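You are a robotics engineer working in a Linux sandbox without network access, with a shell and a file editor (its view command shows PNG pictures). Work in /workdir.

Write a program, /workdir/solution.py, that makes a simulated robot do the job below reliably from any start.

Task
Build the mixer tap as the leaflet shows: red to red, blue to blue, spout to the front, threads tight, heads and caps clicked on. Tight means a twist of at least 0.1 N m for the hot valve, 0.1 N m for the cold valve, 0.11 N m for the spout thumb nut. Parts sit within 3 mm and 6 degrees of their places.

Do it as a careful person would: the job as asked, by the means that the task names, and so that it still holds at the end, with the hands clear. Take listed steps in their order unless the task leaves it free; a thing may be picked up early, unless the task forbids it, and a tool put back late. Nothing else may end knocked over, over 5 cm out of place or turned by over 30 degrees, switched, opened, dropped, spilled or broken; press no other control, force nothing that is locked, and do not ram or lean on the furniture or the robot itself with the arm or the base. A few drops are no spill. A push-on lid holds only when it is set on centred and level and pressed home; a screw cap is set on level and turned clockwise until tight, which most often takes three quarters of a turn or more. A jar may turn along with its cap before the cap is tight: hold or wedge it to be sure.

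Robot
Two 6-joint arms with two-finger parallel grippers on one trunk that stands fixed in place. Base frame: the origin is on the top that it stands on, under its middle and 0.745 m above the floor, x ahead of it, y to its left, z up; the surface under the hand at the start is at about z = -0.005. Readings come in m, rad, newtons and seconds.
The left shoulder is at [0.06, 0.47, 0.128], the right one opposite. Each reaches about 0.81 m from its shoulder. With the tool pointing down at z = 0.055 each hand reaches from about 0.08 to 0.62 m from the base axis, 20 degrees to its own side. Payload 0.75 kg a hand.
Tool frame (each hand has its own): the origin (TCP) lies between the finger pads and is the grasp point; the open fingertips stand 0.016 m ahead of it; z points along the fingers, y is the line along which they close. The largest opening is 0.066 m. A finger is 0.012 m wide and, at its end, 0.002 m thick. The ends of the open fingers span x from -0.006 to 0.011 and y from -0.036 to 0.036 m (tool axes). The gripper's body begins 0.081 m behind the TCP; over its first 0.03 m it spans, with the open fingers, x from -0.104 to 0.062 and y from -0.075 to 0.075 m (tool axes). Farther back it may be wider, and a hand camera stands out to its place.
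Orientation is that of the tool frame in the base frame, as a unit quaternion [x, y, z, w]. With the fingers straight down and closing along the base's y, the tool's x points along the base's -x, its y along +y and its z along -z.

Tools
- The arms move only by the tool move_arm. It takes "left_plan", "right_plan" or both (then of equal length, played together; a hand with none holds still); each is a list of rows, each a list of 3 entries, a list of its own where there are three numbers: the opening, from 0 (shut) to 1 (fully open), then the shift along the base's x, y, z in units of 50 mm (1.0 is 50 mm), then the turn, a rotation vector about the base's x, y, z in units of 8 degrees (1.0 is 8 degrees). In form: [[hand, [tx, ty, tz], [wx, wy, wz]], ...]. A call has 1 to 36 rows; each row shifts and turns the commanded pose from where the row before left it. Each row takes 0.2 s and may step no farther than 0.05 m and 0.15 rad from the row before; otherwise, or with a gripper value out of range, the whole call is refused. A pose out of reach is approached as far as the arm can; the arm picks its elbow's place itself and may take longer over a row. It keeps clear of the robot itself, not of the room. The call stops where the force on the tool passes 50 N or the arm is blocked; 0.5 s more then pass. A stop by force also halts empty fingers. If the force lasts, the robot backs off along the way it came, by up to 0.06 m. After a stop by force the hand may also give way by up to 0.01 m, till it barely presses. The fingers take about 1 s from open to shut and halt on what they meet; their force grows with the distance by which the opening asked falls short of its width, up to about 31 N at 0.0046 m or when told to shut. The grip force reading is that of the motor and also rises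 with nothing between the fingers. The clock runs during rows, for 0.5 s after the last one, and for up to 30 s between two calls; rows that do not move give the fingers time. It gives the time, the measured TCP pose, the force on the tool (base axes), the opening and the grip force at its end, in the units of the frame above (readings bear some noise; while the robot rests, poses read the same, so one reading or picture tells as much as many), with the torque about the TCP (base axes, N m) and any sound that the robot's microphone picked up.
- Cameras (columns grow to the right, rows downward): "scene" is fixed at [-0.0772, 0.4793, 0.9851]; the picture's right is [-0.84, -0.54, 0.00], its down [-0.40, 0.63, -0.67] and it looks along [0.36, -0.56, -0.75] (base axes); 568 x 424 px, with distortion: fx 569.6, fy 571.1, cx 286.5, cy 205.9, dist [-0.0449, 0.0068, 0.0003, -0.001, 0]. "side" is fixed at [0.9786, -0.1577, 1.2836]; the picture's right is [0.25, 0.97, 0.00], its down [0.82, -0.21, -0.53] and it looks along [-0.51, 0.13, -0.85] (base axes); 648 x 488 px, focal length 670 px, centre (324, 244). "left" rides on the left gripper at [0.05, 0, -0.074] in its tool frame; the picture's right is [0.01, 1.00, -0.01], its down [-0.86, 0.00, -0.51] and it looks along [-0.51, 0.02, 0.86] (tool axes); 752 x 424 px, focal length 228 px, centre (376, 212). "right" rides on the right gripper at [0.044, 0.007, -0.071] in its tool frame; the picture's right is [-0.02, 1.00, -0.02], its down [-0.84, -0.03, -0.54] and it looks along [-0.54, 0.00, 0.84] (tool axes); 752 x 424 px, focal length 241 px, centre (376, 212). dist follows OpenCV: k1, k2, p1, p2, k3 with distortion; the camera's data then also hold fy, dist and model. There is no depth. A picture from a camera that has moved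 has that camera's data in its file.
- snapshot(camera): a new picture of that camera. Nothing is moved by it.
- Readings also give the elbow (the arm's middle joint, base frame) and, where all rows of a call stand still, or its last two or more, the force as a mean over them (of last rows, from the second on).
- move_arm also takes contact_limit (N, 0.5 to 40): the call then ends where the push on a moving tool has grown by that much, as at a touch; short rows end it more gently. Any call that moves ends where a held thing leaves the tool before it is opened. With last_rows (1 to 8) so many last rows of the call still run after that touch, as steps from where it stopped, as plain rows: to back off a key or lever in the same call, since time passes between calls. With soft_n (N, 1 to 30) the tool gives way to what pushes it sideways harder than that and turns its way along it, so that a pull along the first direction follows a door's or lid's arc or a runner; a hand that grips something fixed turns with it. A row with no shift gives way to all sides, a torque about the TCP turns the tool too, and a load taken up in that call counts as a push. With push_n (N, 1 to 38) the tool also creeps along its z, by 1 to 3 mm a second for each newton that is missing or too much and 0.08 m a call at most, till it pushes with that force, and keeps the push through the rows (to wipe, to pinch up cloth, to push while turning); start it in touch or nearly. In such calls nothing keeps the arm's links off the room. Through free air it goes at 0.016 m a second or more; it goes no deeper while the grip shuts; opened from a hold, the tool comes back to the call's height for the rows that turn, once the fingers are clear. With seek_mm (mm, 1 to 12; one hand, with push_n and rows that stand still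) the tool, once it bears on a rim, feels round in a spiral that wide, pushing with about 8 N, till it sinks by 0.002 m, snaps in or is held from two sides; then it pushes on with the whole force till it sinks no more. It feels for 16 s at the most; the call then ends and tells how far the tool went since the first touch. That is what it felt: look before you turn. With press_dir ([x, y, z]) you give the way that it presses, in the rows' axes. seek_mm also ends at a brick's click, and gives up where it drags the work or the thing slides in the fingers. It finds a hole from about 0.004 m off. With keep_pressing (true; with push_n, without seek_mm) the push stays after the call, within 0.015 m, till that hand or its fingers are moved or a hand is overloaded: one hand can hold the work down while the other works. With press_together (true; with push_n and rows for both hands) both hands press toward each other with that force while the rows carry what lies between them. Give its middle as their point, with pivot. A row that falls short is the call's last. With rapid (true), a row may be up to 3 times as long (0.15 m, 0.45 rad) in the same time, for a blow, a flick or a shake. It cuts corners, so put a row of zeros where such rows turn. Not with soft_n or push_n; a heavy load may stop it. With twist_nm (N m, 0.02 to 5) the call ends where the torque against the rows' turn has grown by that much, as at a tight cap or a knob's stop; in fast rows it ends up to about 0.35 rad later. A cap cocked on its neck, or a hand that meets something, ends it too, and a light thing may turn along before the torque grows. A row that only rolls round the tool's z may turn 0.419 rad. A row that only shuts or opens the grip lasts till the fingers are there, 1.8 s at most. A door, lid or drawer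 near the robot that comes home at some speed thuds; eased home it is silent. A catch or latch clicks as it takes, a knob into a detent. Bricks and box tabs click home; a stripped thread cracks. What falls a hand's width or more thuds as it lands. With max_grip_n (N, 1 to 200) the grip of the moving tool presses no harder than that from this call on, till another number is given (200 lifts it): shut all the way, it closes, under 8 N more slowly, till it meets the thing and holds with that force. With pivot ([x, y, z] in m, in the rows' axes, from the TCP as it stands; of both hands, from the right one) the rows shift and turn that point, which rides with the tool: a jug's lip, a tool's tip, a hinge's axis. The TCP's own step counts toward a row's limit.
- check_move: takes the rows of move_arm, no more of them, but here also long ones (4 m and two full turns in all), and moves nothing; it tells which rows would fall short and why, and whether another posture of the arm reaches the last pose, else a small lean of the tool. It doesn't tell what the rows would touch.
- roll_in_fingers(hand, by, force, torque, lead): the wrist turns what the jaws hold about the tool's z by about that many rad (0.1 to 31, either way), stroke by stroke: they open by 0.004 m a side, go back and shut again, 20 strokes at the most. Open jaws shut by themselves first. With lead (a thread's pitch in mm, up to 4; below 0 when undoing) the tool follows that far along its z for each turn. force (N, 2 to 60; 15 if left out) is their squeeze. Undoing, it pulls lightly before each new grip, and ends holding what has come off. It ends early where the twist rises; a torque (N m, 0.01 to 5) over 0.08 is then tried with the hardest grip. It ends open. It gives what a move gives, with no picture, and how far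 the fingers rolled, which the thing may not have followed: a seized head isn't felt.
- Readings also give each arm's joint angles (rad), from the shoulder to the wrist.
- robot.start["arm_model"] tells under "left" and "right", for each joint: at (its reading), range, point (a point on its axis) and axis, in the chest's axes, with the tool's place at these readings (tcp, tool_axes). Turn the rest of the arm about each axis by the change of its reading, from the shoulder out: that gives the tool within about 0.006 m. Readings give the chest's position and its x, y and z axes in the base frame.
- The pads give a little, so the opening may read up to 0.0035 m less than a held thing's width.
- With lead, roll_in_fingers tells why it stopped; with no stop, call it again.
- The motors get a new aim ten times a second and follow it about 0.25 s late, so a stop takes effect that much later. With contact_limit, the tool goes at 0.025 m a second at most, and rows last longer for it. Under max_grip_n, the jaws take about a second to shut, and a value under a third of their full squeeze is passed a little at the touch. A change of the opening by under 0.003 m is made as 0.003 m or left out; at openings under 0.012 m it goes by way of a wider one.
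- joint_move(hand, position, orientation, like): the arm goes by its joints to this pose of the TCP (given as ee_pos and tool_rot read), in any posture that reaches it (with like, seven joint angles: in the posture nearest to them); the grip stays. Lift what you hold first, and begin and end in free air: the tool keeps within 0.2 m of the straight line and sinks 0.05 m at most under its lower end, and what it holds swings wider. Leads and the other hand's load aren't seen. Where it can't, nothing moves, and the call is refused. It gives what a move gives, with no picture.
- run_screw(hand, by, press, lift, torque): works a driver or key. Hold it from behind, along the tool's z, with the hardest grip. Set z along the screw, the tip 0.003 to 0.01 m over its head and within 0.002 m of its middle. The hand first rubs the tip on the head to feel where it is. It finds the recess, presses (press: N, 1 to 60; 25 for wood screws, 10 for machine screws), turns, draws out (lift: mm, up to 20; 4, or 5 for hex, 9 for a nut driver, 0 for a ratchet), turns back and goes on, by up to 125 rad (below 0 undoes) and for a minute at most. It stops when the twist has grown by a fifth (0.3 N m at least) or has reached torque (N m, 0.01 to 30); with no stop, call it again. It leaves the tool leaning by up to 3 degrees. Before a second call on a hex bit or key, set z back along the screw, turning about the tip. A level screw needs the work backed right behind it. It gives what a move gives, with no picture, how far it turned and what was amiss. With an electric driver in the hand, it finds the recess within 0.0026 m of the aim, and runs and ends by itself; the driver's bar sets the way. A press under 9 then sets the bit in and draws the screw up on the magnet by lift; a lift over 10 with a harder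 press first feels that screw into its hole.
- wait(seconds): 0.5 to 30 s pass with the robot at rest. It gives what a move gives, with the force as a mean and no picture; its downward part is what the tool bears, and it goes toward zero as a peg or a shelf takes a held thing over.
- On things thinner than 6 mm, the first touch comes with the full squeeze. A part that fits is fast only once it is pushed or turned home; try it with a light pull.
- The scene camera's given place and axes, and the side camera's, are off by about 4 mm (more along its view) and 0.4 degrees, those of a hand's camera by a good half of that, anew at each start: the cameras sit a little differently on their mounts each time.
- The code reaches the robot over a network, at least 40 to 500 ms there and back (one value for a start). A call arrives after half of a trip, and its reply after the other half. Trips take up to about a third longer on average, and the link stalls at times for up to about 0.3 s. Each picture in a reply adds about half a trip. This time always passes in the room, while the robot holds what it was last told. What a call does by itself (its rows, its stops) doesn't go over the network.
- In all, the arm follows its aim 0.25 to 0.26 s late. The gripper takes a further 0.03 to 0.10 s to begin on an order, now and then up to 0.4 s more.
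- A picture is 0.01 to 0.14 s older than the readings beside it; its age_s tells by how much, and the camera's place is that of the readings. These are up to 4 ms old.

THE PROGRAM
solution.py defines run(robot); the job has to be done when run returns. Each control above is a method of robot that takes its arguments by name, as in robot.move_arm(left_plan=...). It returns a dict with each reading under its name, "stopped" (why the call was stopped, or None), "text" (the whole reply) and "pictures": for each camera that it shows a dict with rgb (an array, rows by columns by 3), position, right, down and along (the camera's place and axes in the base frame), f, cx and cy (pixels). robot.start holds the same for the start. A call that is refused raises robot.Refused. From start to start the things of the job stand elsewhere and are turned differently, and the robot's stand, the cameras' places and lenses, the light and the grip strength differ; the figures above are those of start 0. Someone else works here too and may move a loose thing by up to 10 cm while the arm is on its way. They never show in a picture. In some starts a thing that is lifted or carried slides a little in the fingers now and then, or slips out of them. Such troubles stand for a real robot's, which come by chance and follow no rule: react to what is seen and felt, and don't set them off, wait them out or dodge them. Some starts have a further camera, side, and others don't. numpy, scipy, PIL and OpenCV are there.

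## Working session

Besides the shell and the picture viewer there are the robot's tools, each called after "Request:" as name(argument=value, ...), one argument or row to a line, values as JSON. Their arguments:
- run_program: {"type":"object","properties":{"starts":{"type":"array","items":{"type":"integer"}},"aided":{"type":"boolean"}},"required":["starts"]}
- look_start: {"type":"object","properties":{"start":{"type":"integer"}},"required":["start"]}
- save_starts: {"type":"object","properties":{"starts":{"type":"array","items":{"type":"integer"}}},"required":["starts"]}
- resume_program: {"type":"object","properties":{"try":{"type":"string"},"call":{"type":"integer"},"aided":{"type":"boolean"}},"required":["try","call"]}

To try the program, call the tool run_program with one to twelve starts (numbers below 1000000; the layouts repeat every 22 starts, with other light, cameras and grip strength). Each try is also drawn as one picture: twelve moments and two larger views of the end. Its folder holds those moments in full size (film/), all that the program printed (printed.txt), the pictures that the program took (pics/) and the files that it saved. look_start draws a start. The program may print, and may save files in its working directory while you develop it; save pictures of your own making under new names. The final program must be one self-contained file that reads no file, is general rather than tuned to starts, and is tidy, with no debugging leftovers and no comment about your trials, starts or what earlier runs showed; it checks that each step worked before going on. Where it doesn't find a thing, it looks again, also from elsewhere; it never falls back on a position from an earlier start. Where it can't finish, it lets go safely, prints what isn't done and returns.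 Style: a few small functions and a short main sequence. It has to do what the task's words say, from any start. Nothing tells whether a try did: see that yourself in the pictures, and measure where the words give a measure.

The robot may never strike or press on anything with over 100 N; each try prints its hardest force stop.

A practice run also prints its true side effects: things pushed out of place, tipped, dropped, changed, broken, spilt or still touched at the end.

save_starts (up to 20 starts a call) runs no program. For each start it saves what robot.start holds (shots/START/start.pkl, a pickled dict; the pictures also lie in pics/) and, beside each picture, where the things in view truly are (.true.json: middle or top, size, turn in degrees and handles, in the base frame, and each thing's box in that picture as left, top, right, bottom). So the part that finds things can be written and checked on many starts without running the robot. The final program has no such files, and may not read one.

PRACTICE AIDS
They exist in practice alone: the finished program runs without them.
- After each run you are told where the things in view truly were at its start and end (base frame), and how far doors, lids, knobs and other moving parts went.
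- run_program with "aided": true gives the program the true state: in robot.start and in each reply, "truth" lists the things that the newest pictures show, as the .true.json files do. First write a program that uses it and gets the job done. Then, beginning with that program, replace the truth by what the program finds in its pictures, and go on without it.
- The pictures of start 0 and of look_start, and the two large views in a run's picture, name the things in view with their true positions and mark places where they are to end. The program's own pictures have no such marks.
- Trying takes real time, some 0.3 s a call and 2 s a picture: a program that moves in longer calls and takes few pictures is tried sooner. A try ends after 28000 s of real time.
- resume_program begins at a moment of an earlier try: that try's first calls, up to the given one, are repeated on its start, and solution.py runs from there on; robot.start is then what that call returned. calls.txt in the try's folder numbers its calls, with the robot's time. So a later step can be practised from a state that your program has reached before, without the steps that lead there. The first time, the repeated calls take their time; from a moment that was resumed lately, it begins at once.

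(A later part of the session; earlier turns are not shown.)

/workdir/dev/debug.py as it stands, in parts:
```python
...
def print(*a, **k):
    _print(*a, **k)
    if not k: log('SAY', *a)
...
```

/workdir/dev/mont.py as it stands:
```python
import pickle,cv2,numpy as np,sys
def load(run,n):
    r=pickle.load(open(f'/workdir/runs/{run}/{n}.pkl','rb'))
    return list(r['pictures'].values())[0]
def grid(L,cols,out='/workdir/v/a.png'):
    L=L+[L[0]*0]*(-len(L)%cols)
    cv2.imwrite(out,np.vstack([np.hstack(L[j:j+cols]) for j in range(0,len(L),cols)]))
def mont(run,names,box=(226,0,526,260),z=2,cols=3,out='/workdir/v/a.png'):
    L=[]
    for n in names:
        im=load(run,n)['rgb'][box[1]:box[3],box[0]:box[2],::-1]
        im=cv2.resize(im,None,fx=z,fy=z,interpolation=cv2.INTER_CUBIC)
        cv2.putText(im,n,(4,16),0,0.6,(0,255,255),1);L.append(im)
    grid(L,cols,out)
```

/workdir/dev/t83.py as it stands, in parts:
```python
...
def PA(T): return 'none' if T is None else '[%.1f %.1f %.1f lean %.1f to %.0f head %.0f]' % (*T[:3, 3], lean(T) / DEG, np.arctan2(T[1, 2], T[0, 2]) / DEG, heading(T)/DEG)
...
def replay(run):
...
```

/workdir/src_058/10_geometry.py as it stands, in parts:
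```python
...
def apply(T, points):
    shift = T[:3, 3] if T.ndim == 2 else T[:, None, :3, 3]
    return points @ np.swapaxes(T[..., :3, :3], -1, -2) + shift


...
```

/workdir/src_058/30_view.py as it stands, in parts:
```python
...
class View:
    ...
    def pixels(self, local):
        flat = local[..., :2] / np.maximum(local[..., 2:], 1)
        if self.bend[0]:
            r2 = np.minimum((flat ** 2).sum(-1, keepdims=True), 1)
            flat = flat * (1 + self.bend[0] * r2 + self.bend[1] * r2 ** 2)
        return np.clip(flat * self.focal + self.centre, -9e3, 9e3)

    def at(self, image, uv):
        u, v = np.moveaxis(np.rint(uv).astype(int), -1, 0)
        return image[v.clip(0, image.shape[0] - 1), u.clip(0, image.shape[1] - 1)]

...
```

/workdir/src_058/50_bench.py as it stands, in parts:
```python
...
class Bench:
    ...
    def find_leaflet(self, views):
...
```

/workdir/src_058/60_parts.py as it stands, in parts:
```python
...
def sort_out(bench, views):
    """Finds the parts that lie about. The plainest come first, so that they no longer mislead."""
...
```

Request:
run_program(
  starts=[2204,2205,2208,2211,2214,2217],
)

```text
start 2204: the program ran to its end; ended at 1832 s after 1354 calls; force stops 0; side effects: none; picture: runs/058_start2204/film.png
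truly, at the start (base frame, m): valve seal middle [0.216, 0.036, 0.013], turned -85.0 degrees; valve shroud middle [0.289, 0.111, 0.014], turned 132.0 degrees; valve seal middle [0.229, -0.158, 0.013], turned 80.0 degrees; valve shroud middle [0.316, -0.254, 0.014], turned 98.0 degrees; spout bearing middle [0.289, -0.312, 0.013], turned 84.0 degrees; swivel spout middle [0.417, -0.053, 0.033], turned 4.0 degrees; hot valve middle [0.18, 0.172, 0.015], turned 146.0 degrees; hot tap head middle [0.375, 0.126, 0.019], turned -84.0 degrees; hot index cap middle [0.222, -0.081, 0.011], turned 12.0 degrees; cold valve middle [0.414, -0.384, 0.004], turned -89.0 degrees; cold tap head middle [0.419, -0.202, 0.019], turned 12.0 degrees; cold index cap middle [0.214, -0.029, 0.011], turned -88.0 degrees; spout thumb nut middle [0.291, -0.388, 0.0], turned -151.0 degrees; mixer body middle [0.32, -0.055, 0.076], turned -86.0 degrees; mixer tap board middle [0.32, -0.055, 0.014], turned -86.0 degrees
truly, at the end (base frame, m): valve seal middle [0.313, 0.031, 0.097], turned -164.0 degrees; valve shroud middle [0.313, 0.031, 0.11], turned 86.0 degrees; valve seal middle [0.324, -0.143, 0.097], turned 51.0 degrees; valve shroud middle [0.325, -0.144, 0.11], turned 98.0 degrees; spout bearing middle [0.319, -0.056, 0.092], turned 121.0 degrees; swivel spout middle [0.251, -0.061, 0.125], turned -86.0 degrees; hot valve middle [0.313, 0.031, 0.113], turned -169.0 degrees; hot tap head middle [0.313, 0.031, 0.137], turned -94.0 degrees; hot index cap middle [0.313, 0.031, 0.155], turned 27.0 degrees; cold valve middle [0.324, -0.143, 0.113], turned -7.0 degrees; cold tap head middle [0.324, -0.143, 0.137], turned 42.0 degrees; cold index cap middle [0.324, -0.143, 0.155],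 turned -118.0 degrees; spout thumb nut middle [0.319, -0.056, 0.143], turned -57.0 degrees
The tap is built.

start 2205: the program ran to its end; ended at 1848 s after 1369 calls; force stops 0; side effects: none; picture: runs/058_start2205/film.png
truly, at the start (base frame, m): valve seal middle [0.244, 0.048, 0.021], turned -101.0 degrees; valve shroud middle [0.365, 0.117, 0.022], turned -178.0 degrees; valve seal middle [0.247, -0.146, 0.021], turned -97.0 degrees; valve shroud middle [0.303, -0.197, 0.022], turned -98.0 degrees; spout bearing middle [0.299, -0.303, 0.021], turned -107.0 degrees; swivel spout middle [0.439, -0.05, 0.041], turned 1.0 degrees; hot valve middle [0.292, 0.113, 0.023], turned 12.0 degrees; hot tap head middle [0.418, 0.15, 0.027], turned 61.0 degrees; hot index cap middle [0.266, -0.013, 0.018], turned -164.0 degrees; cold valve middle [0.448, -0.427, 0.012], turned 78.0 degrees; cold tap head middle [0.425, -0.206, 0.027], turned -119.0 degrees; cold index cap middle [0.246, -0.08, 0.018], turned -11.0 degrees; spout thumb nut middle [0.377, -0.291, 0.02], turned 49.0 degrees; mixer body middle [0.342, -0.047, 0.084], turned -89.0 degrees; mixer tap board middle [0.342, -0.047, 0.022], turned -89.0 degrees; mixer tap leaflet middle [0.599, -0.007, 0.132], turned -89.0 degrees
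truly, at the end (base frame, m): valve seal middle [0.34, 0.039, 0.104], turned -70.0 degrees; valve shroud middle [0.339, 0.04, 0.118], turned 33.0 degrees; valve seal middle [0.343, -0.134, 0.104], turned -151.0 degrees; valve shroud middle [0.343, -0.136, 0.118], turned 112.0 degrees; spout bearing middle [0.342, -0.048, 0.1], turned -76.0 degrees; swivel spout middle [0.273, -0.05, 0.132], turned -88.0 degrees; hot valve middle [0.34, 0.039, 0.121], turned -119.0 degrees; hot tap head middle [0.34, 0.039, 0.144], turned 47.0 degrees; hot index cap middle [0.34, 0.039, 0.162], turned 16.0 degrees; cold valve middle [0.342, -0.135, 0.121], turned -100.0 degrees; cold tap head middle [0.342, -0.135, 0.144], turned -88.0 degrees; cold index cap middle [0.342, -0.135, 0.162], turned -69.0 degrees; spout thumb nut middle [0.341, -0.048, 0.15], turned 107.0 degrees
The tap is built.

start 2208: the program ran to its end; ended at 1838 s after 1386 calls; force stops 0; side effects: none; picture: runs/058_start2208/film.png
truly, at the start (base frame, m): valve seal middle [0.24, 0.063, 0.018], turned -98.0 degrees; valve shroud middle [0.331, 0.141, 0.019], turned -123.0 degrees; valve seal middle [0.254, -0.14, 0.018], turned 82.0 degrees; valve shroud middle [0.356, -0.22, 0.019], turned 55.0 degrees; spout bearing middle [0.314, -0.302, 0.018], turned -59.0 degrees; swivel spout middle [0.45, -0.031, 0.039], turned 4.0 degrees; hot valve middle [0.501, 0.24, 0.008], turned 33.0 degrees; hot tap head middle [0.452, -0.218, 0.024], turned 76.0 degrees; hot index cap middle [0.249, -0.085, 0.015], turned 15.0 degrees; cold valve middle [0.404, -0.357, 0.012], turned -139.0 degrees; cold tap head middle [0.415, 0.134, 0.024], turned -126.0 degrees; cold index cap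 middle [0.243, -0.014, 0.015], turned 156.0 degrees; spout thumb nut middle [0.228, -0.252, 0.017], turned -11.0 degrees; mixer body middle [0.348, -0.032, 0.084], turned -86.0 degrees; mixer tap board middle [0.348, -0.032, 0.019], turned -86.0 degrees; mixer tap leaflet middle [0.614, -0.021, 0.128], turned -86.0 degrees
truly, at the end (base frame, m): valve seal middle [0.34, 0.056, 0.105], turned -112.0 degrees; valve shroud middle [0.339, 0.056, 0.119], turned 73.0 degrees; valve seal middle [0.352, -0.126, 0.105], turned 91.0 degrees; valve shroud middle [0.351, -0.127, 0.119], turned 131.0 degrees; spout bearing middle [0.346, -0.035, 0.101], turned -29.0 degrees; swivel spout middle [0.274, -0.042, 0.134], turned -84.0 degrees; hot valve middle [0.339, 0.056, 0.123], turned -19.0 degrees; hot tap head middle [0.339, 0.056, 0.147], turned -73.0 degrees; hot index cap middle [0.339, 0.056, 0.166], turned 31.0 degrees; cold tap head middle [0.351, -0.127, 0.147], turned -36.0 degrees; cold index cap middle [0.351, -0.127, 0.166], turned 125.0 degrees; spout thumb nut middle [0.345, -0.035, 0.153], turned 87.0 degrees
The tap is built.

start 2211: the program ran to its end; ended at 2378 s after 1640 calls; force stops 0; side effects: none; picture: runs/058_start2211/film.png
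truly, at the start (base frame, m): valve seal middle [0.163, 0.037, 0.017], turned -97.0 degrees; valve shroud middle [0.33, 0.115, 0.018], turned 86.0 degrees; valve seal middle [0.169, -0.17, 0.017], turned 84.0 degrees; valve shroud middle [0.234, -0.246, 0.018], turned -156.0 degrees; spout bearing middle [0.226, -0.336, 0.017], turned 87.0 degrees; swivel spout middle [0.374, -0.066, 0.038], turned 2.0 degrees; hot valve middle [0.152, 0.169, 0.019], turned -175.0 degrees; hot tap head middle [0.361, 0.064, 0.023], turned -24.0 degrees; hot index cap middle [0.166, -0.018, 0.014], turned 59.0 degrees; cold valve middle [0.197, -0.426, 0.007], turned -112.0 degrees; cold tap head middle [0.381, -0.236, 0.023], turned 9.0 degrees; cold index cap middle [0.18, -0.118, 0.014], turned -87.0 degrees; spout thumb nut middle [0.388, -0.313, 0.016], turned -148.0 degrees; mixer body middle [0.27, -0.064, 0.084], turned -88.0 degrees; mixer tap board middle [0.27, -0.064, 0.018], turned -88.0 degrees
truly, at the end (base frame, m): valve seal middle [0.253, 0.029, 0.106], turned -133.0 degrees; valve shroud middle [0.253, 0.029, 0.12], turned 53.0 degrees; valve seal middle [0.248, -0.156, 0.106], turned 55.0 degrees; valve shroud middle [0.248, -0.157, 0.12], turned -143.0 degrees; spout bearing middle [0.251, -0.064, 0.101], turned 115.0 degrees; swivel spout middle [0.178, -0.061, 0.135], turned -92.0 degrees; hot valve middle [0.253, 0.03, 0.123], turned 18.0 degrees; hot tap head middle [0.253, 0.03, 0.148], turned -102.0 degrees; hot index cap middle [0.253, 0.03, 0.168], turned 101.0 degrees; cold valve middle [0.248, -0.156, 0.123], turned -26.0 degrees; cold tap head middle [0.248, -0.156, 0.148], turned 21.0 degrees; cold index cap middle [0.248, -0.156, 0.168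], turned -165.0 degrees; spout thumb nut middle [0.251, -0.063, 0.154], turned -77.0 degrees
spout: it has turned in the fingers
spout: it has turned in the fingers
spout: it has turned in the fingers
The tap is built.

start 2214: the program ran to its end; ended at 3088 s after 2093 calls; force stops 0; side effects: none; picture: runs/058_start2214/film.png
truly, at the start (base frame, m): valve seal middle [0.22, 0.04, 0.014], turned 109.0 degrees; valve shroud middle [0.384, 0.158, 0.015], turned 168.0 degrees; valve seal middle [0.243, -0.163, 0.014], turned 108.0 degrees; valve shroud middle [0.331, -0.252, 0.015], turned 158.0 degrees; spout bearing middle [0.314, -0.322, 0.014], turned 85.0 degrees; swivel spout middle [0.436, -0.042, 0.035], turned 7.0 degrees; hot valve middle [0.249, 0.189, 0.016], turned -65.0 degrees; hot tap head middle [0.34, 0.105, 0.02], turned 21.0 degrees; hot index cap middle [0.232, -0.038, 0.011], turned -102.0 degrees; cold valve middle [0.192, -0.249, 0.004], turned -180.0 degrees; cold tap head middle [0.441, -0.225, 0.02], turned -152.0 degrees; cold index cap middle [0.236, -0.113, 0.011], turned -70.0 degrees; spout thumb nut middle [0.248, -0.321, 0.013], turned 111.0 degrees; mixer body middle [0.334, -0.049, 0.08], turned -83.0 degrees; mixer tap board middle [0.334, -0.049, 0.015], turned -83.0 degrees
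truly, at the end (base frame, m): valve seal middle [0.325, 0.044, 0.102], turned 117.0 degrees; valve shroud middle [0.324, 0.046, 0.116], turned 149.0 degrees; valve seal middle [0.347, -0.138, 0.102], turned 79.0 degrees; valve shroud middle [0.347, -0.138, 0.116], turned -158.0 degrees; spout bearing middle [0.317, -0.319, 0.014], turned 85.0 degrees; swivel spout middle [0.439, -0.039, 0.035], turned 8.0 degrees; hot valve middle [0.324, 0.045, 0.119], turned 32.0 degrees; hot tap head middle [0.324, 0.045, 0.144], turned -10.0 degrees; hot index cap middle [0.324, 0.045, 0.163], turned -58.0 degrees; cold valve middle [0.347, -0.138, 0.119], turned -12.0 degrees; cold tap head middle [0.348, -0.138, 0.144], turned -138.0 degrees; cold index cap middle [0.105, 0.002, 0.002], turned -5.0 degrees; spout thumb nut middle [0.25, -0.318, 0.013], turned 111.0 degrees
cold cap: it did not click home
cold cap: the fingers missed it
cold cap: it did not click home
cold cap: it has turned in the fingers
cold cap: it left the fingers
cold cap: it is not where it should be
cold cap: it did not click home
cold cap: it is not where it should be
cold cap: it has turned in the fingers
cold cap: it is not where it should be
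cold cap: the fingers missed it
Not done: cold cap, bearing, spout, thumb nut

start 2217: the program ran to its end; ended at 2325 s after 1499 calls; force stops 0; side effects: none; picture: runs/058_start2217/film.png
truly, at the start (base frame, m): valve seal middle [0.175, 0.08, 0.016], turned -64.0 degrees; valve shroud middle [0.255, 0.159, 0.017], turned -172.0 degrees; valve seal middle [0.195, -0.119, 0.016], turned 94.0 degrees; valve shroud middle [0.303, -0.218, 0.017], turned 49.0 degrees; spout bearing middle [0.263, -0.275, 0.017], turned -69.0 degrees; swivel spout middle [0.385, -0.003, 0.037], turned 6.0 degrees; hot valve middle [0.199, 0.214, 0.019], turned 101.0 degrees; hot tap head middle [0.364, 0.131, 0.022], turned 74.0 degrees; hot index cap middle [0.177, -0.071, 0.014], turned 54.0 degrees; cold valve middle [0.326, -0.317, 0.01], turned -145.0 degrees; cold tap head middle [0.397, -0.152, 0.022], turned -175.0 degrees; cold index cap middle [0.181, 0.033, 0.014], turned 140.0 degrees; spout thumb nut middle [0.431, -0.262, 0.015], turned 150.0 degrees; mixer body middle [0.285, -0.008, 0.082], turned -84.0 degrees; mixer tap board middle [0.285, -0.009, 0.017], turned -84.0 degrees
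truly, at the end (base frame, m): valve seal middle [0.275, 0.08, 0.103], turned -80.0 degrees; valve shroud middle [0.275, 0.081, 0.117], turned 98.0 degrees; valve seal middle [0.293, -0.099, 0.103], turned 85.0 degrees; valve shroud middle [0.293, -0.1, 0.117], turned 48.0 degrees; spout bearing middle [0.284, -0.01, 0.098], turned -59.0 degrees; swivel spout middle [0.214, -0.014, 0.132], turned -86.0 degrees; hot valve middle [0.275, 0.08, 0.12], turned 86.0 degrees; hot tap head middle [0.275, 0.08, 0.144], turned 45.0 degrees; hot index cap middle [0.275, 0.08, 0.163], turned 53.0 degrees; cold valve middle [0.293, -0.1, 0.12], turned -172.0 degrees; cold tap head middle [0.293, -0.1, 0.144], turned -175.0 degrees; cold index cap middle [0.293, -0.1, 0.163], turned 126.0 degrees; spout thumb nut middle [0.284, -0.01, 0.15], turned -46.0 degrees
The tap is built.
```

```bash
cd /workdir; cat dev/p.py; cat dev/t83.py; ls runs/058_start2214 | head; ls runs/058_start2214/pics | wc -l; head -c 600 runs/058_start2214/calls.txt; grep -n -E "heard|stopped|snap " runs/058_start2214/calls.txt | cut -c1-220 | head -40
```

```text
# p.py RUN FROM TO [step] : montage of the hand pictures between two calls
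import sys,glob,cv2,os,numpy as np
from mont import grid
F=sorted(glob.glob('/workdir/runs/%s/pics/*.png'%sys.argv[1]),key=lambda f:int(os.path.basename(f).split('_')[0]))
L=[]
for f in [f for f in F if int(sys.argv[2])<=int(os.path.basename(f).split('_')[0])<=int(sys.argv[3])][::int(sys.argv[4]) if len(sys.argv)>4 else 1]:
    im=cv2.resize(cv2.imread(f)[40:380,186:566],(190,170),interpolation=cv2.INTER_AREA);cv2.putText(im,os.path.basename(f)[:-4],(3,12),0,0.45,(0,255,255),1);L.append(im)
grid(L,min(8,len(L)));print(len(L))
# replays the pictures of a run made without the hooks
from d2 import *
import os,d2
def PA(T): return 'none' if T is None else '[%.1f %.1f %.1f lean %.1f to %.0f head %.0f]' % (*T[:3, 3], lean(T) / DEG, np.arctan2(T[1, 2], T[0, 2]) / DEG, heading(T)/DEG)
class Rob:
    Refused=KeyError
    def snapshot(s,camera): return dict(text='',pictures={camera:s.pic})
def replay(run):
    r=Rob();r.start=pickle.load(open('/workdir/shots/%s/start.pkl'%run.split('start')[1],'rb'));b=Bench(r,kit())
    P=r.start['pictures'];b.state[:5]=max(find_board(P[n]) for n in('scene','side') if n in P)[1]
    M={a.name:inv(fingertips(a.side,a.q))@camera_pose(P[a.name]) for a in b.arms}
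    F={int(os.path.basename(f).split('_')[0]):f for f in glob.glob('/workdir/runs/%s/pics/*.png'%run)}
    def look(n,opening=66):
        f=F[n];a=b.arms['right' in os.path.basename(f)];r.pic=dict(json.load(open(f[:-3]+'json')),rgb=cv2.imread(f)[:,:,::-1])
        T=camera_pose(r.pic)@inv(M[a.name]);a.q=joints(a.side,T,PARKED);a.opening=opening;v=a.look();v.n=n;v.arm=a;return v
    return b,look,sorted(F)[1:]
if __name__=='__main__':
    b,look,N=replay('054_start2216');V=[look(n) for n in N[:10]];b.find_leaflet(V)
    for p in b.parts[:11]: p.pose=p.seat
    p=b.parts[11]
    V=[look(n) for n in N if 1551<=n<=1581];C=[look(n) for n in (1585,1589,1594)];print([v.located for v in V+C])
    for k in range(3):
        T=likeliest(b,p,spots(b,V,None),V);print(PA(T));place=apply(T,Z*skin(p.shape).mean(0));T=likeliest(b,p,[place],V+C);print(PA(T))
    W=V[6:9]+C+[look(1597),look(1599,48)]
    grid([draw(v,[(v.edges([(p.shape,T)],FIXED,pose(),6),pose())],1,(186,40,566,380),str(v.n)) for v in W],4)
calls.txt
film
film.png
pics
printed.txt
solution.py
594
1 3.9 s joint_move
2 5.2 s move_arm
3 7.4 s joint_move
4 8.8 s move_arm
5 9.0 s snapshot
6 11.8 s joint_move
7 13.2 s move_arm
8 13.4 s snapshot
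9 15.6 s joint_move
10 16.9 s move_arm
11 17.2 s snapshot
12 19.0 s joint_move
13 20.5 s joint_move
14 21.8 s move_arm
15 22.1 s snapshot
16 24.0 s joint_move
17 25.4 s move_arm
18 25.6 s snapshot
19 27.8 s joint_move
20 29.5 s joint_move
21 30.9 s move_arm
22 32.8 s joint_move
23 34.2 s move_arm
24 34.4 s snapshot
25 37.0 s joint_move
26 38.5 s move_arm
27 38.8 s snapshot
28 40.9 s joint_move
29 42.3 s move_arm
30 42.6 s snapshot
31 44.8 s joint_move
```

View /workdir/runs/058_start2214/film.png

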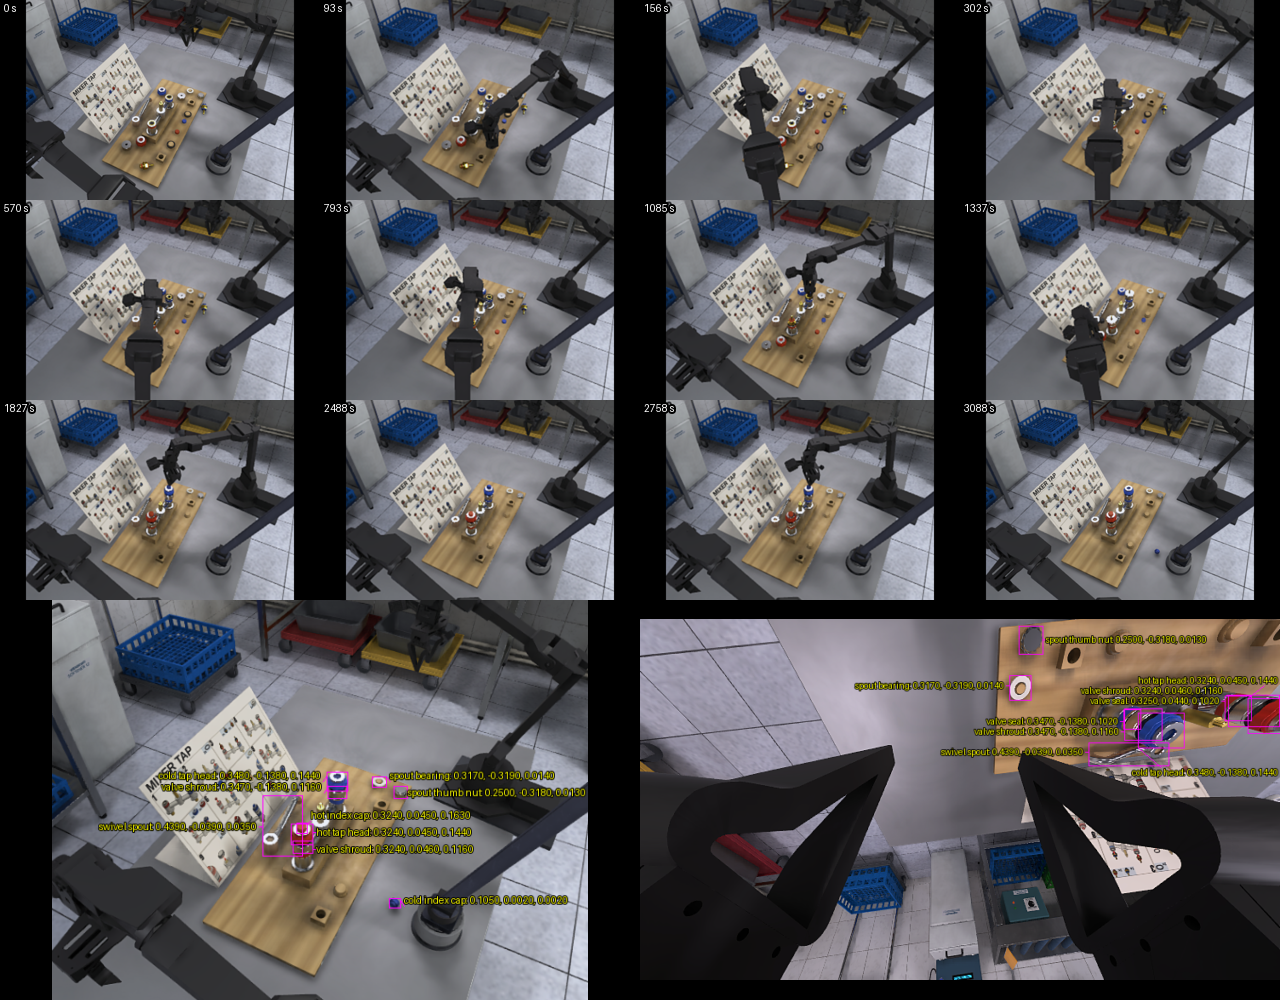

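Request:
save_starts(
  starts=[2214,2211],
)

```text
shots/2214: start.pkl, pics/000_scene.true.json, pics/000_right.true.json, pics/000_left.true.json, pics/000_side.true.json
shots/2211: start.pkl, pics/000_scene.true.json, pics/000_right.true.json, pics/000_left.true.json, pics/000_side.true.json
```

```bash
cd /workdir/dev && awk '$2>1400' ../runs/058_start2214/calls.txt | grep snapshot | awk '{printf "%s(%d) ",$1,$2}' | cut -c1-2500; python p.py 058_start2214 1090 1560
```

```text
935(1400) 937(1403) 945(1415) 949(1421) 954(1427) 968(1445) 971(1449) 973(1451) 989(1477) 991(1480) 999(1491) 1003(1497) 1009(1504) 1015(1512) 1018(1515) 1020(1517) 1038(1545) 1040(1548) 1048(1560) 1052(1567) 1057(1573) 1069(1588) 1072(1592) 1074(1594) 1099(1626) 1101(1628) 1124(1661) 1126(1663) 1133(1673) 1136(1676) 1141(1683) 1148(1691) 1155(1699) 1158(1703) 1160(1705) 1186(1739) 1188(1741) 1212(1775) 1214(1778) 1227(1794) 1230(1798) 1232(1800) 1256(1832) 1258(1834) 1282(1868) 1284(1871) 1292(1882) 1295(1886) 1300(1892) 1312(1907) 1319(1915) 1324(1923) 1328(1928) 1331(1932) 1334(1936) 1338(1941) 1344(1950) 1348(1955) 1351(1958) 1354(1962) 1358(1967) 1363(1982) 1368(1989) 1374(1998) 1378(2007) 1380(2009) 1404(2041) 1406(2043) 1430(2077) 1432(2079) 1439(2089) 1441(2092) 1445(2098) 1463(2123) 1466(2127) 1469(2130) 1473(2135) 1476(2138) 1482(2147) 1485(2151) 1488(2155) 1491(2158) 1494(2162) 1498(2178) 1501(2182) 1506(2189) 1509(2223) 1511(2226) 1520(2238) 1523(2242) 1527(2247) 1531(2252) 1534(2255) 1540(2264) 1543(2268) 1547(2273) 1550(2277) 1553(2280) 1557(2296) 1560(2300) 1565(2308) 1570(2322) 1572(2325) 1580(2336) 1586(2348) 1590(2353) 1598(2362) 1602(2368) 1604(2370) 1627(2400) 1629(2402) 1653(2437) 1655(2440) 1663(2451) 1666(2454) 1671(2460) 1683(2475) 1690(2483) 1696(2493) 1699(2497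) 1702(2500) 1706(2505) 1709(2509) 1715(2518) 1718(2521) 1721(2525) 1724(2529) 1727(2532) 1732(2549) 1737(2556) 1743(2566) 1747(2574) 1749(2576) 1773(2608) 1775(2610) 1798(2642) 1807(2655) 1811(2660) 1815(2665) 1818(2669) 1821(2673) 1827(2682) 1831(2687) 1835(2692) 1838(2695) 1841(2699) 1846(2715) 1851(2722) 1858(2733) 1863(2744) 1865(2746) 1888(2776) 1890(2778) 1914(2813) 1916(2815) 1924(2826) 1927(2829) 1932(2835) 1981(2909) 1983(2911) 1989(2924) 1993(2929) 2007(2947) 2018(2963) 2022(2968) 2027(2975) 2032(2982) 2035(2985) 2041(2994) 2044(2998) 2048(3003) 2051(3007) 2054(3010) 2059(3028) 2063(3033) 2070(3044) 2073(3060) 2075(3062) 2089(3080) 
66
```

View /workdir/v/a.png

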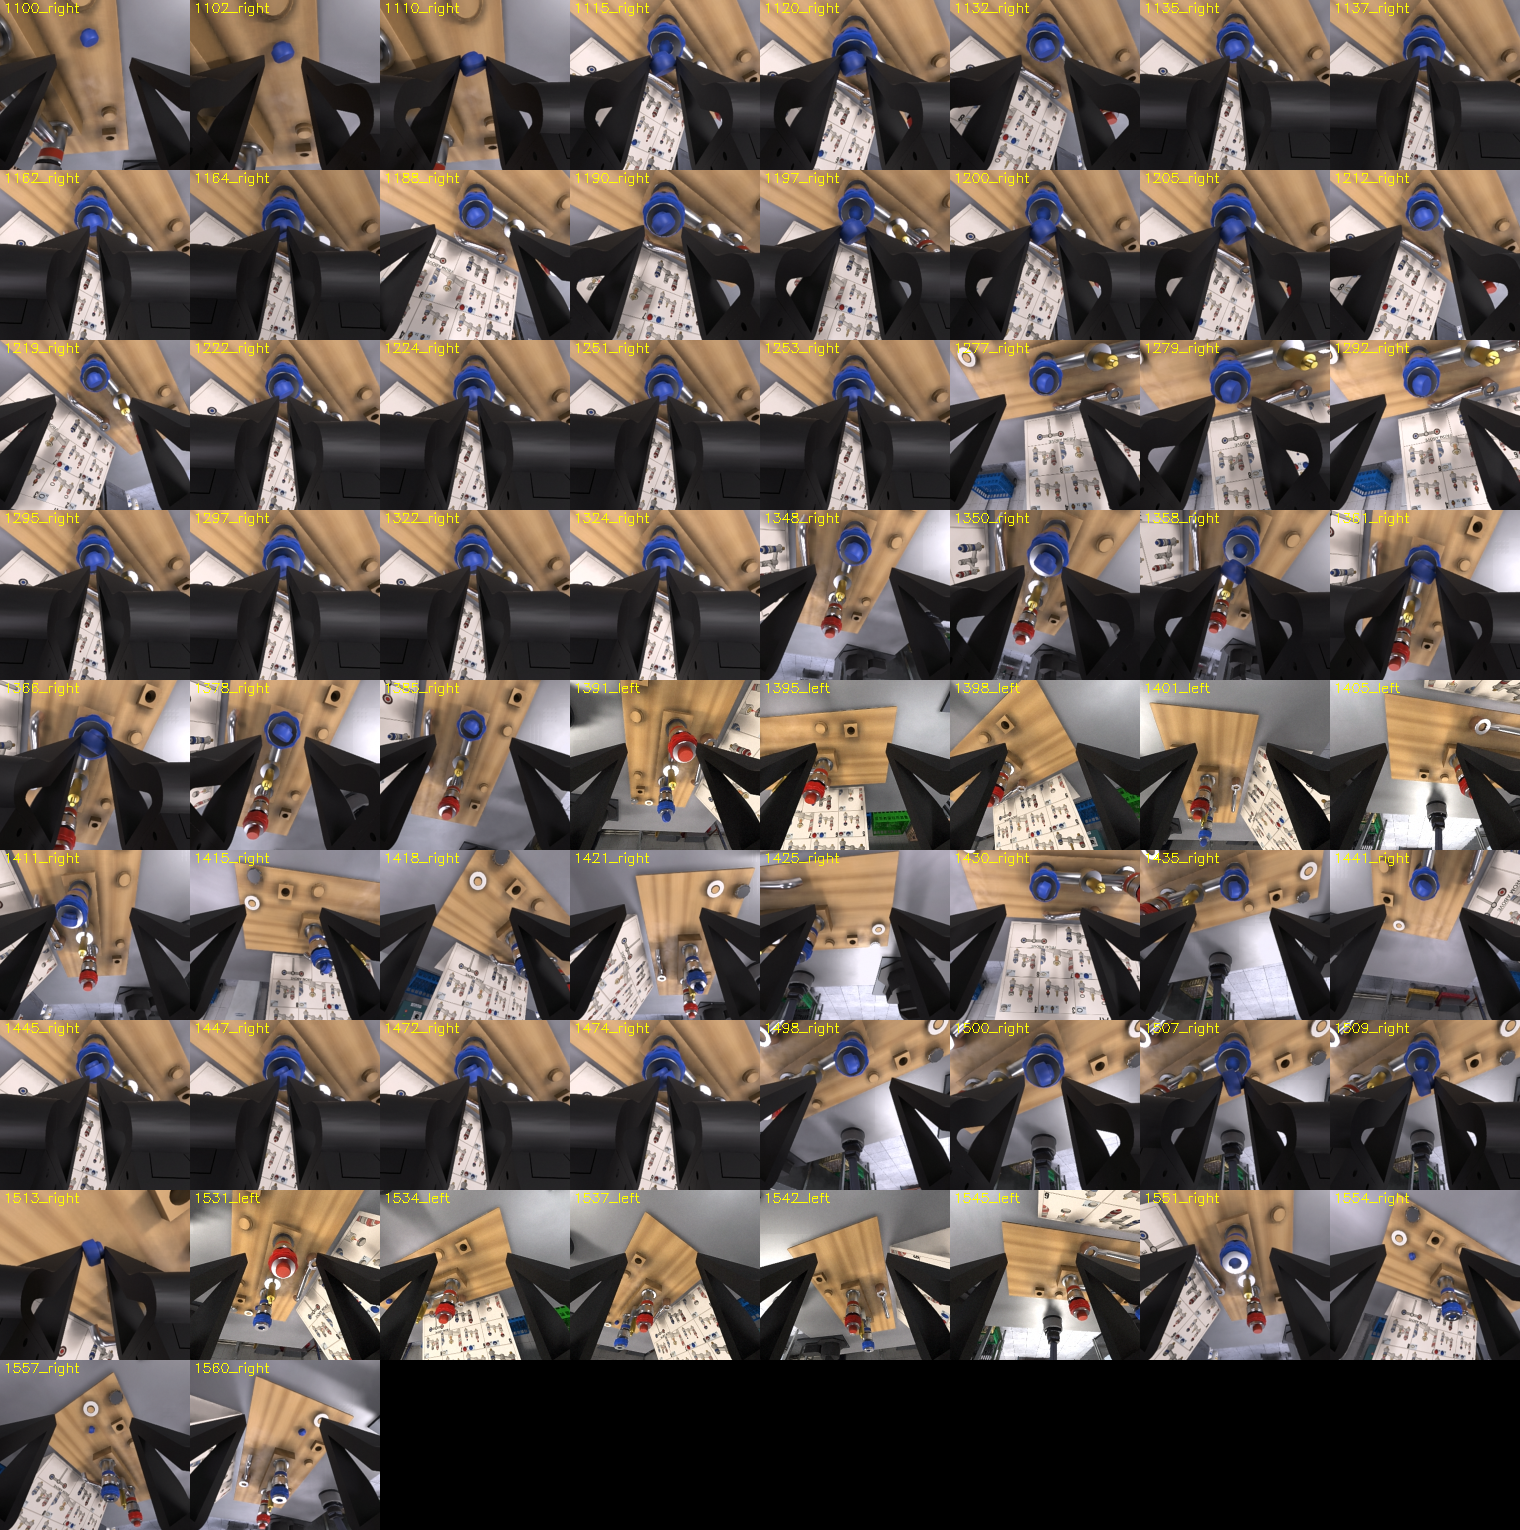

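```bash
cd /workdir/dev && ls ../runs/058_start2214/pics/*.png | xargs -n1 basename | sort -n | awk -F_ '$1>880 && $1<1140' | tr '\n' ' '; cat > z.py <<'E'
# z.py RUN n,n,n [half] : zoomed crops round the fingertips
import sys,glob,cv2,os,numpy as np
from mont import grid
L=[];h=int(sys.argv[3]) if len(sys.argv)>3 else 60
for n in sys.argv[2].split(','):
    f=glob.glob('/workdir/runs/%s/pics/%03d_*.png'%(sys.argv[1],int(n)))[0]
    im=cv2.resize(cv2.imread(f)[max(140-h,0):max(140-h,0)+2*h,372-h:372+h],(300,300),interpolation=cv2.INTER_CUBIC);im=(255*(im/255)**0.75).astype(np.uint8);cv2.putText(im,os.path.basename(f)[:-4],(3,12),0,0.45,(0,255,255),1);L.append(im)
grid(L,min(4,len(L)))
E
python p.py 058_start2214 930 1102
```

```text
892_left.png 898_right.png 900_right.png 909_right.png 913_right.png 920_right.png 933_right.png 940_left.png 942_left.png 951_left.png 955_left.png 960_left.png 974_left.png 977_left.png 979_left.png 995_right.png 997_right.png 1006_right.png 1010_right.png 1015_right.png 1029_right.png 1032_right.png 1034_right.png 1050_left.png 1052_left.png 1061_left.png 1065_left.png 1071_left.png 1077_left.png 1080_left.png 1082_left.png 1100_right.png 1102_right.png 1110_right.png 1115_right.png 1120_right.png 1132_right.png 1135_right.png 1137_right.png 27
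```

View /workdir/v/a.png

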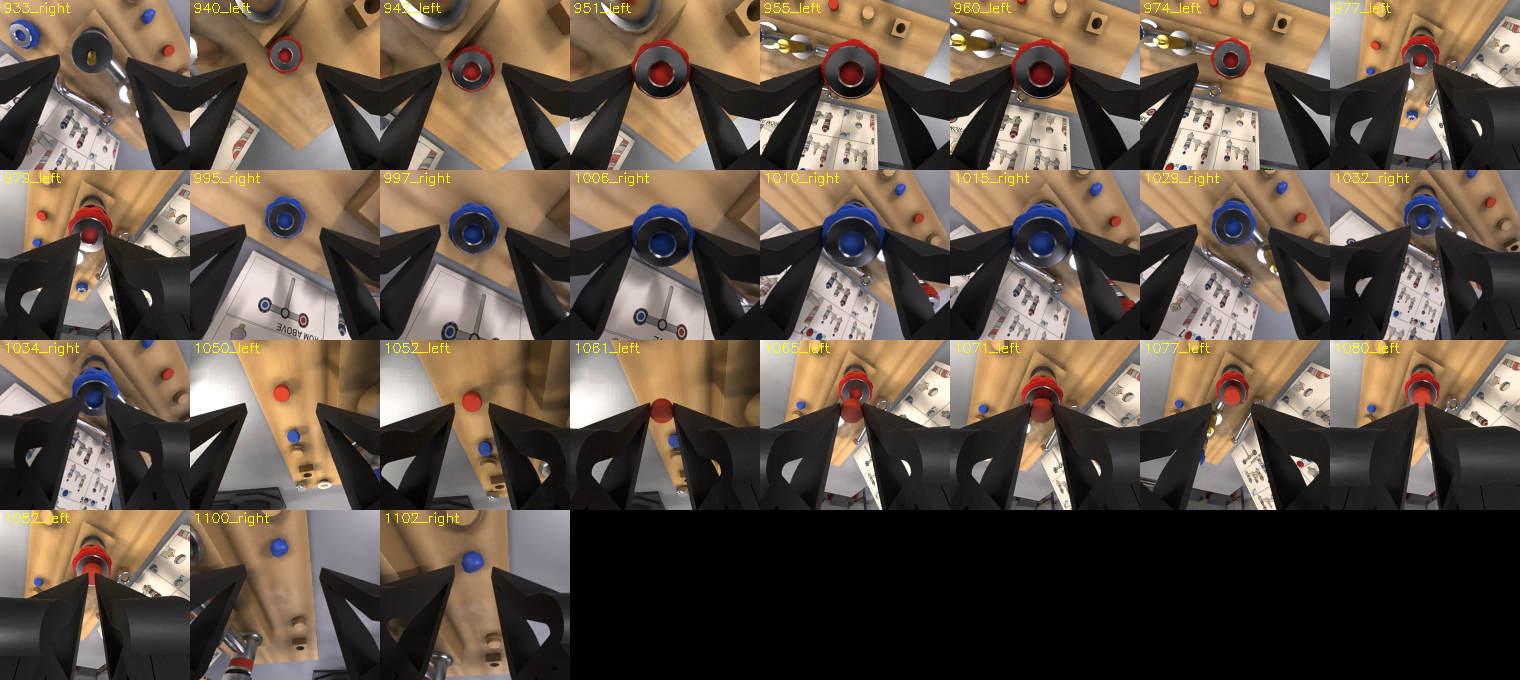

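```bash
cd /workdir/dev && cat d2.py mont.py | head -60; cat > t90.py <<'E'
from t83 import *
b,look,N=replay('058_start2214');V=[look(n) for n in N[:10]];b.find_leaflet(V)
for p in b.parts: p.pose=p.peg
sort_out(b,V);p=b.parts[9];print(PA(p.pose),b.state[:5])
L=[]
for n in [n for n in N if n<=1102]:
    if n>450 and n<1000 and N.index(n)%4: continue
    v=look(n);c=apply(inv(v.T),apply(p.pose,Z*8));uv=v.pixels(c)
    if c[2]>20 and v.at(v.clear,uv) and norm(c)<330:
        h=int(35*v.focal[0]/c[2]);im=cv2.getRectSubPix(np.ascontiguousarray(b.robot.pic['rgb'][:,:,::-1]),(2*h,2*h),tuple(map(float,uv)))
        im=cv2.resize(im,(150,150),interpolation=cv2.INTER_CUBIC);cv2.putText(im,str(n)+v.arm.name[0],(3,12),0,0.45,(0,255,255),1);L.append(im)
grid(L,10)
E
python t90.py
```

```text
import sys,pickle,glob,json,time
for f in sorted(glob.glob('/workdir/src/[1-9]*.py')): exec(compile(open(f).read(),f,'exec'))
from mont import grid
np.set_printoptions(precision=2,suppress=True,linewidth=200)
def draw(v,sets,z=2,box=None,text=''):
    im=cv2.resize(v.rgb[:,:,::-1].clip(0,255).astype(np.uint8),None,fx=z,fy=z,interpolation=cv2.INTER_CUBIC)
    for (e,T),col in zip(sets,[(0,255,0),(255,0,255),(255,255,0),(0,255,255)]*9):
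        for u,w in (v.project(e,T)[0]+.5)*z-.5: cv2.circle(im,(int(u*8),int(w*8)),6,col,-1,cv2.LINE_AA,3)
    if box: im=np.pad(im,((600,600),(600,600),(0,0)))[600+box[1]*z:600+box[3]*z,600+box[0]*z:600+box[2]*z].copy()
    cv2.putText(im,text,(4,14),0,0.5,(0,255,255),1)
    return im
def true_board(truth):
    b=[t for t in truth if t['name']=='mixer body'][0];s=b['size'][0]/.2338
    return np.array([b['centre'][0]*1e3,b['centre'][1]*1e3,b['centre'][2]*1e3-75.2*s,(b['yaw']+90)*DEG,s])
def loadv(run,n):
    if not run.startswith('/'): run=sorted(glob.glob(f'/workdir/runs/*{run}'))[-1]
    d=pickle.load(open(f'{run}/v{n:03d}.pkl','rb'));pic=d['pic'];pic['rgb']=cv2.imdecode(pic['rgb'],1)[:,:,::-1]
    v=View(pic,d['T']);v.clear=np.unpackbits(d['clear'])[:v.clear.size].reshape(v.clear.shape);v.d=d;v.located=d['located'];v.n=n;return v
import pickle,cv2,numpy as np,sys
def load(run,n):
    r=pickle.load(open(f'/workdir/runs/{run}/{n}.pkl','rb'))
    return list(r['pictures'].values())[0]
def grid(L,cols,out='/workdir/v/a.png'):
    L=L+[L[0]*0]*(-len(L)%cols)
    cv2.imwrite(out,np.vstack([np.hstack(L[j:j+cols]) for j in range(0,len(L),cols)]))
def mont(run,names,box=(226,0,526,260),z=2,cols=3,out='/workdir/v/a.png'):
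    L=[]
    for n in names:
        im=load(run,n)['rgb'][box[1]:box[3],box[0]:box[2],::-1]
        im=cv2.resize(im,None,fx=z,fy=z,interpolation=cv2.INTER_CUBIC)
        cv2.putText(im,n,(4,16),0,0.6,(0,255,255),1);L.append(im)
    grid(L,cols,out)
[-102.5 -50.7 -1.0 lean 0.0 to 109 head 0] [335.57 -45.18   7.9    0.12   1.01]
```

View /workdir/v/a.png

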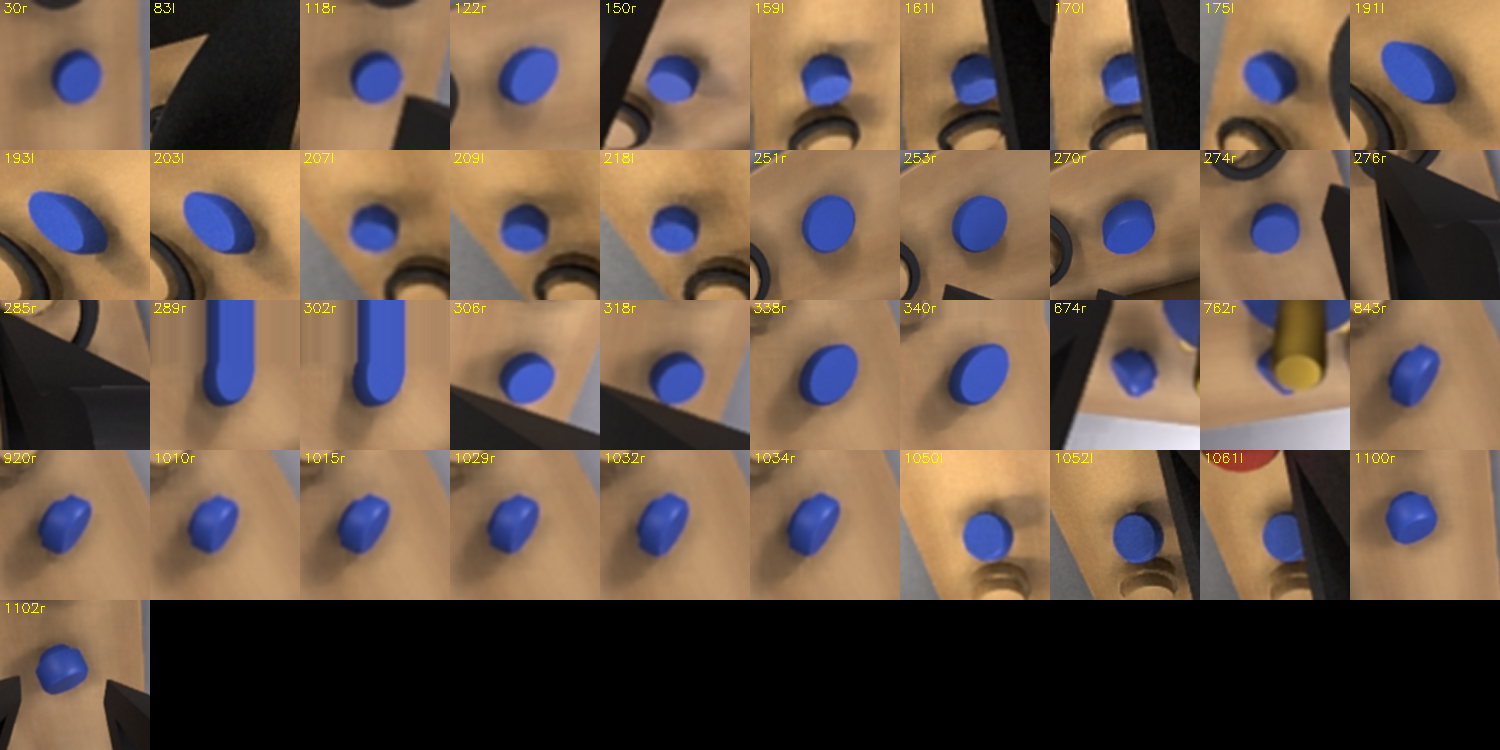

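```bash
cd /workdir/dev && python p.py 058_start2214 340 700 && cp ../v/a.png ../v/b.png && python p.py 058_start2214 1560 2200; ls ../runs/058_start2214/film
```

```text
29
98
00_0s.png
01_93s.png
02_156s.png
03_302s.png
04_570s.png
05_793s.png
06_1085s.png
07_1337s.png
08_1827s.png
09_2488s.png
10_2758s.png
11_3088s.png
```

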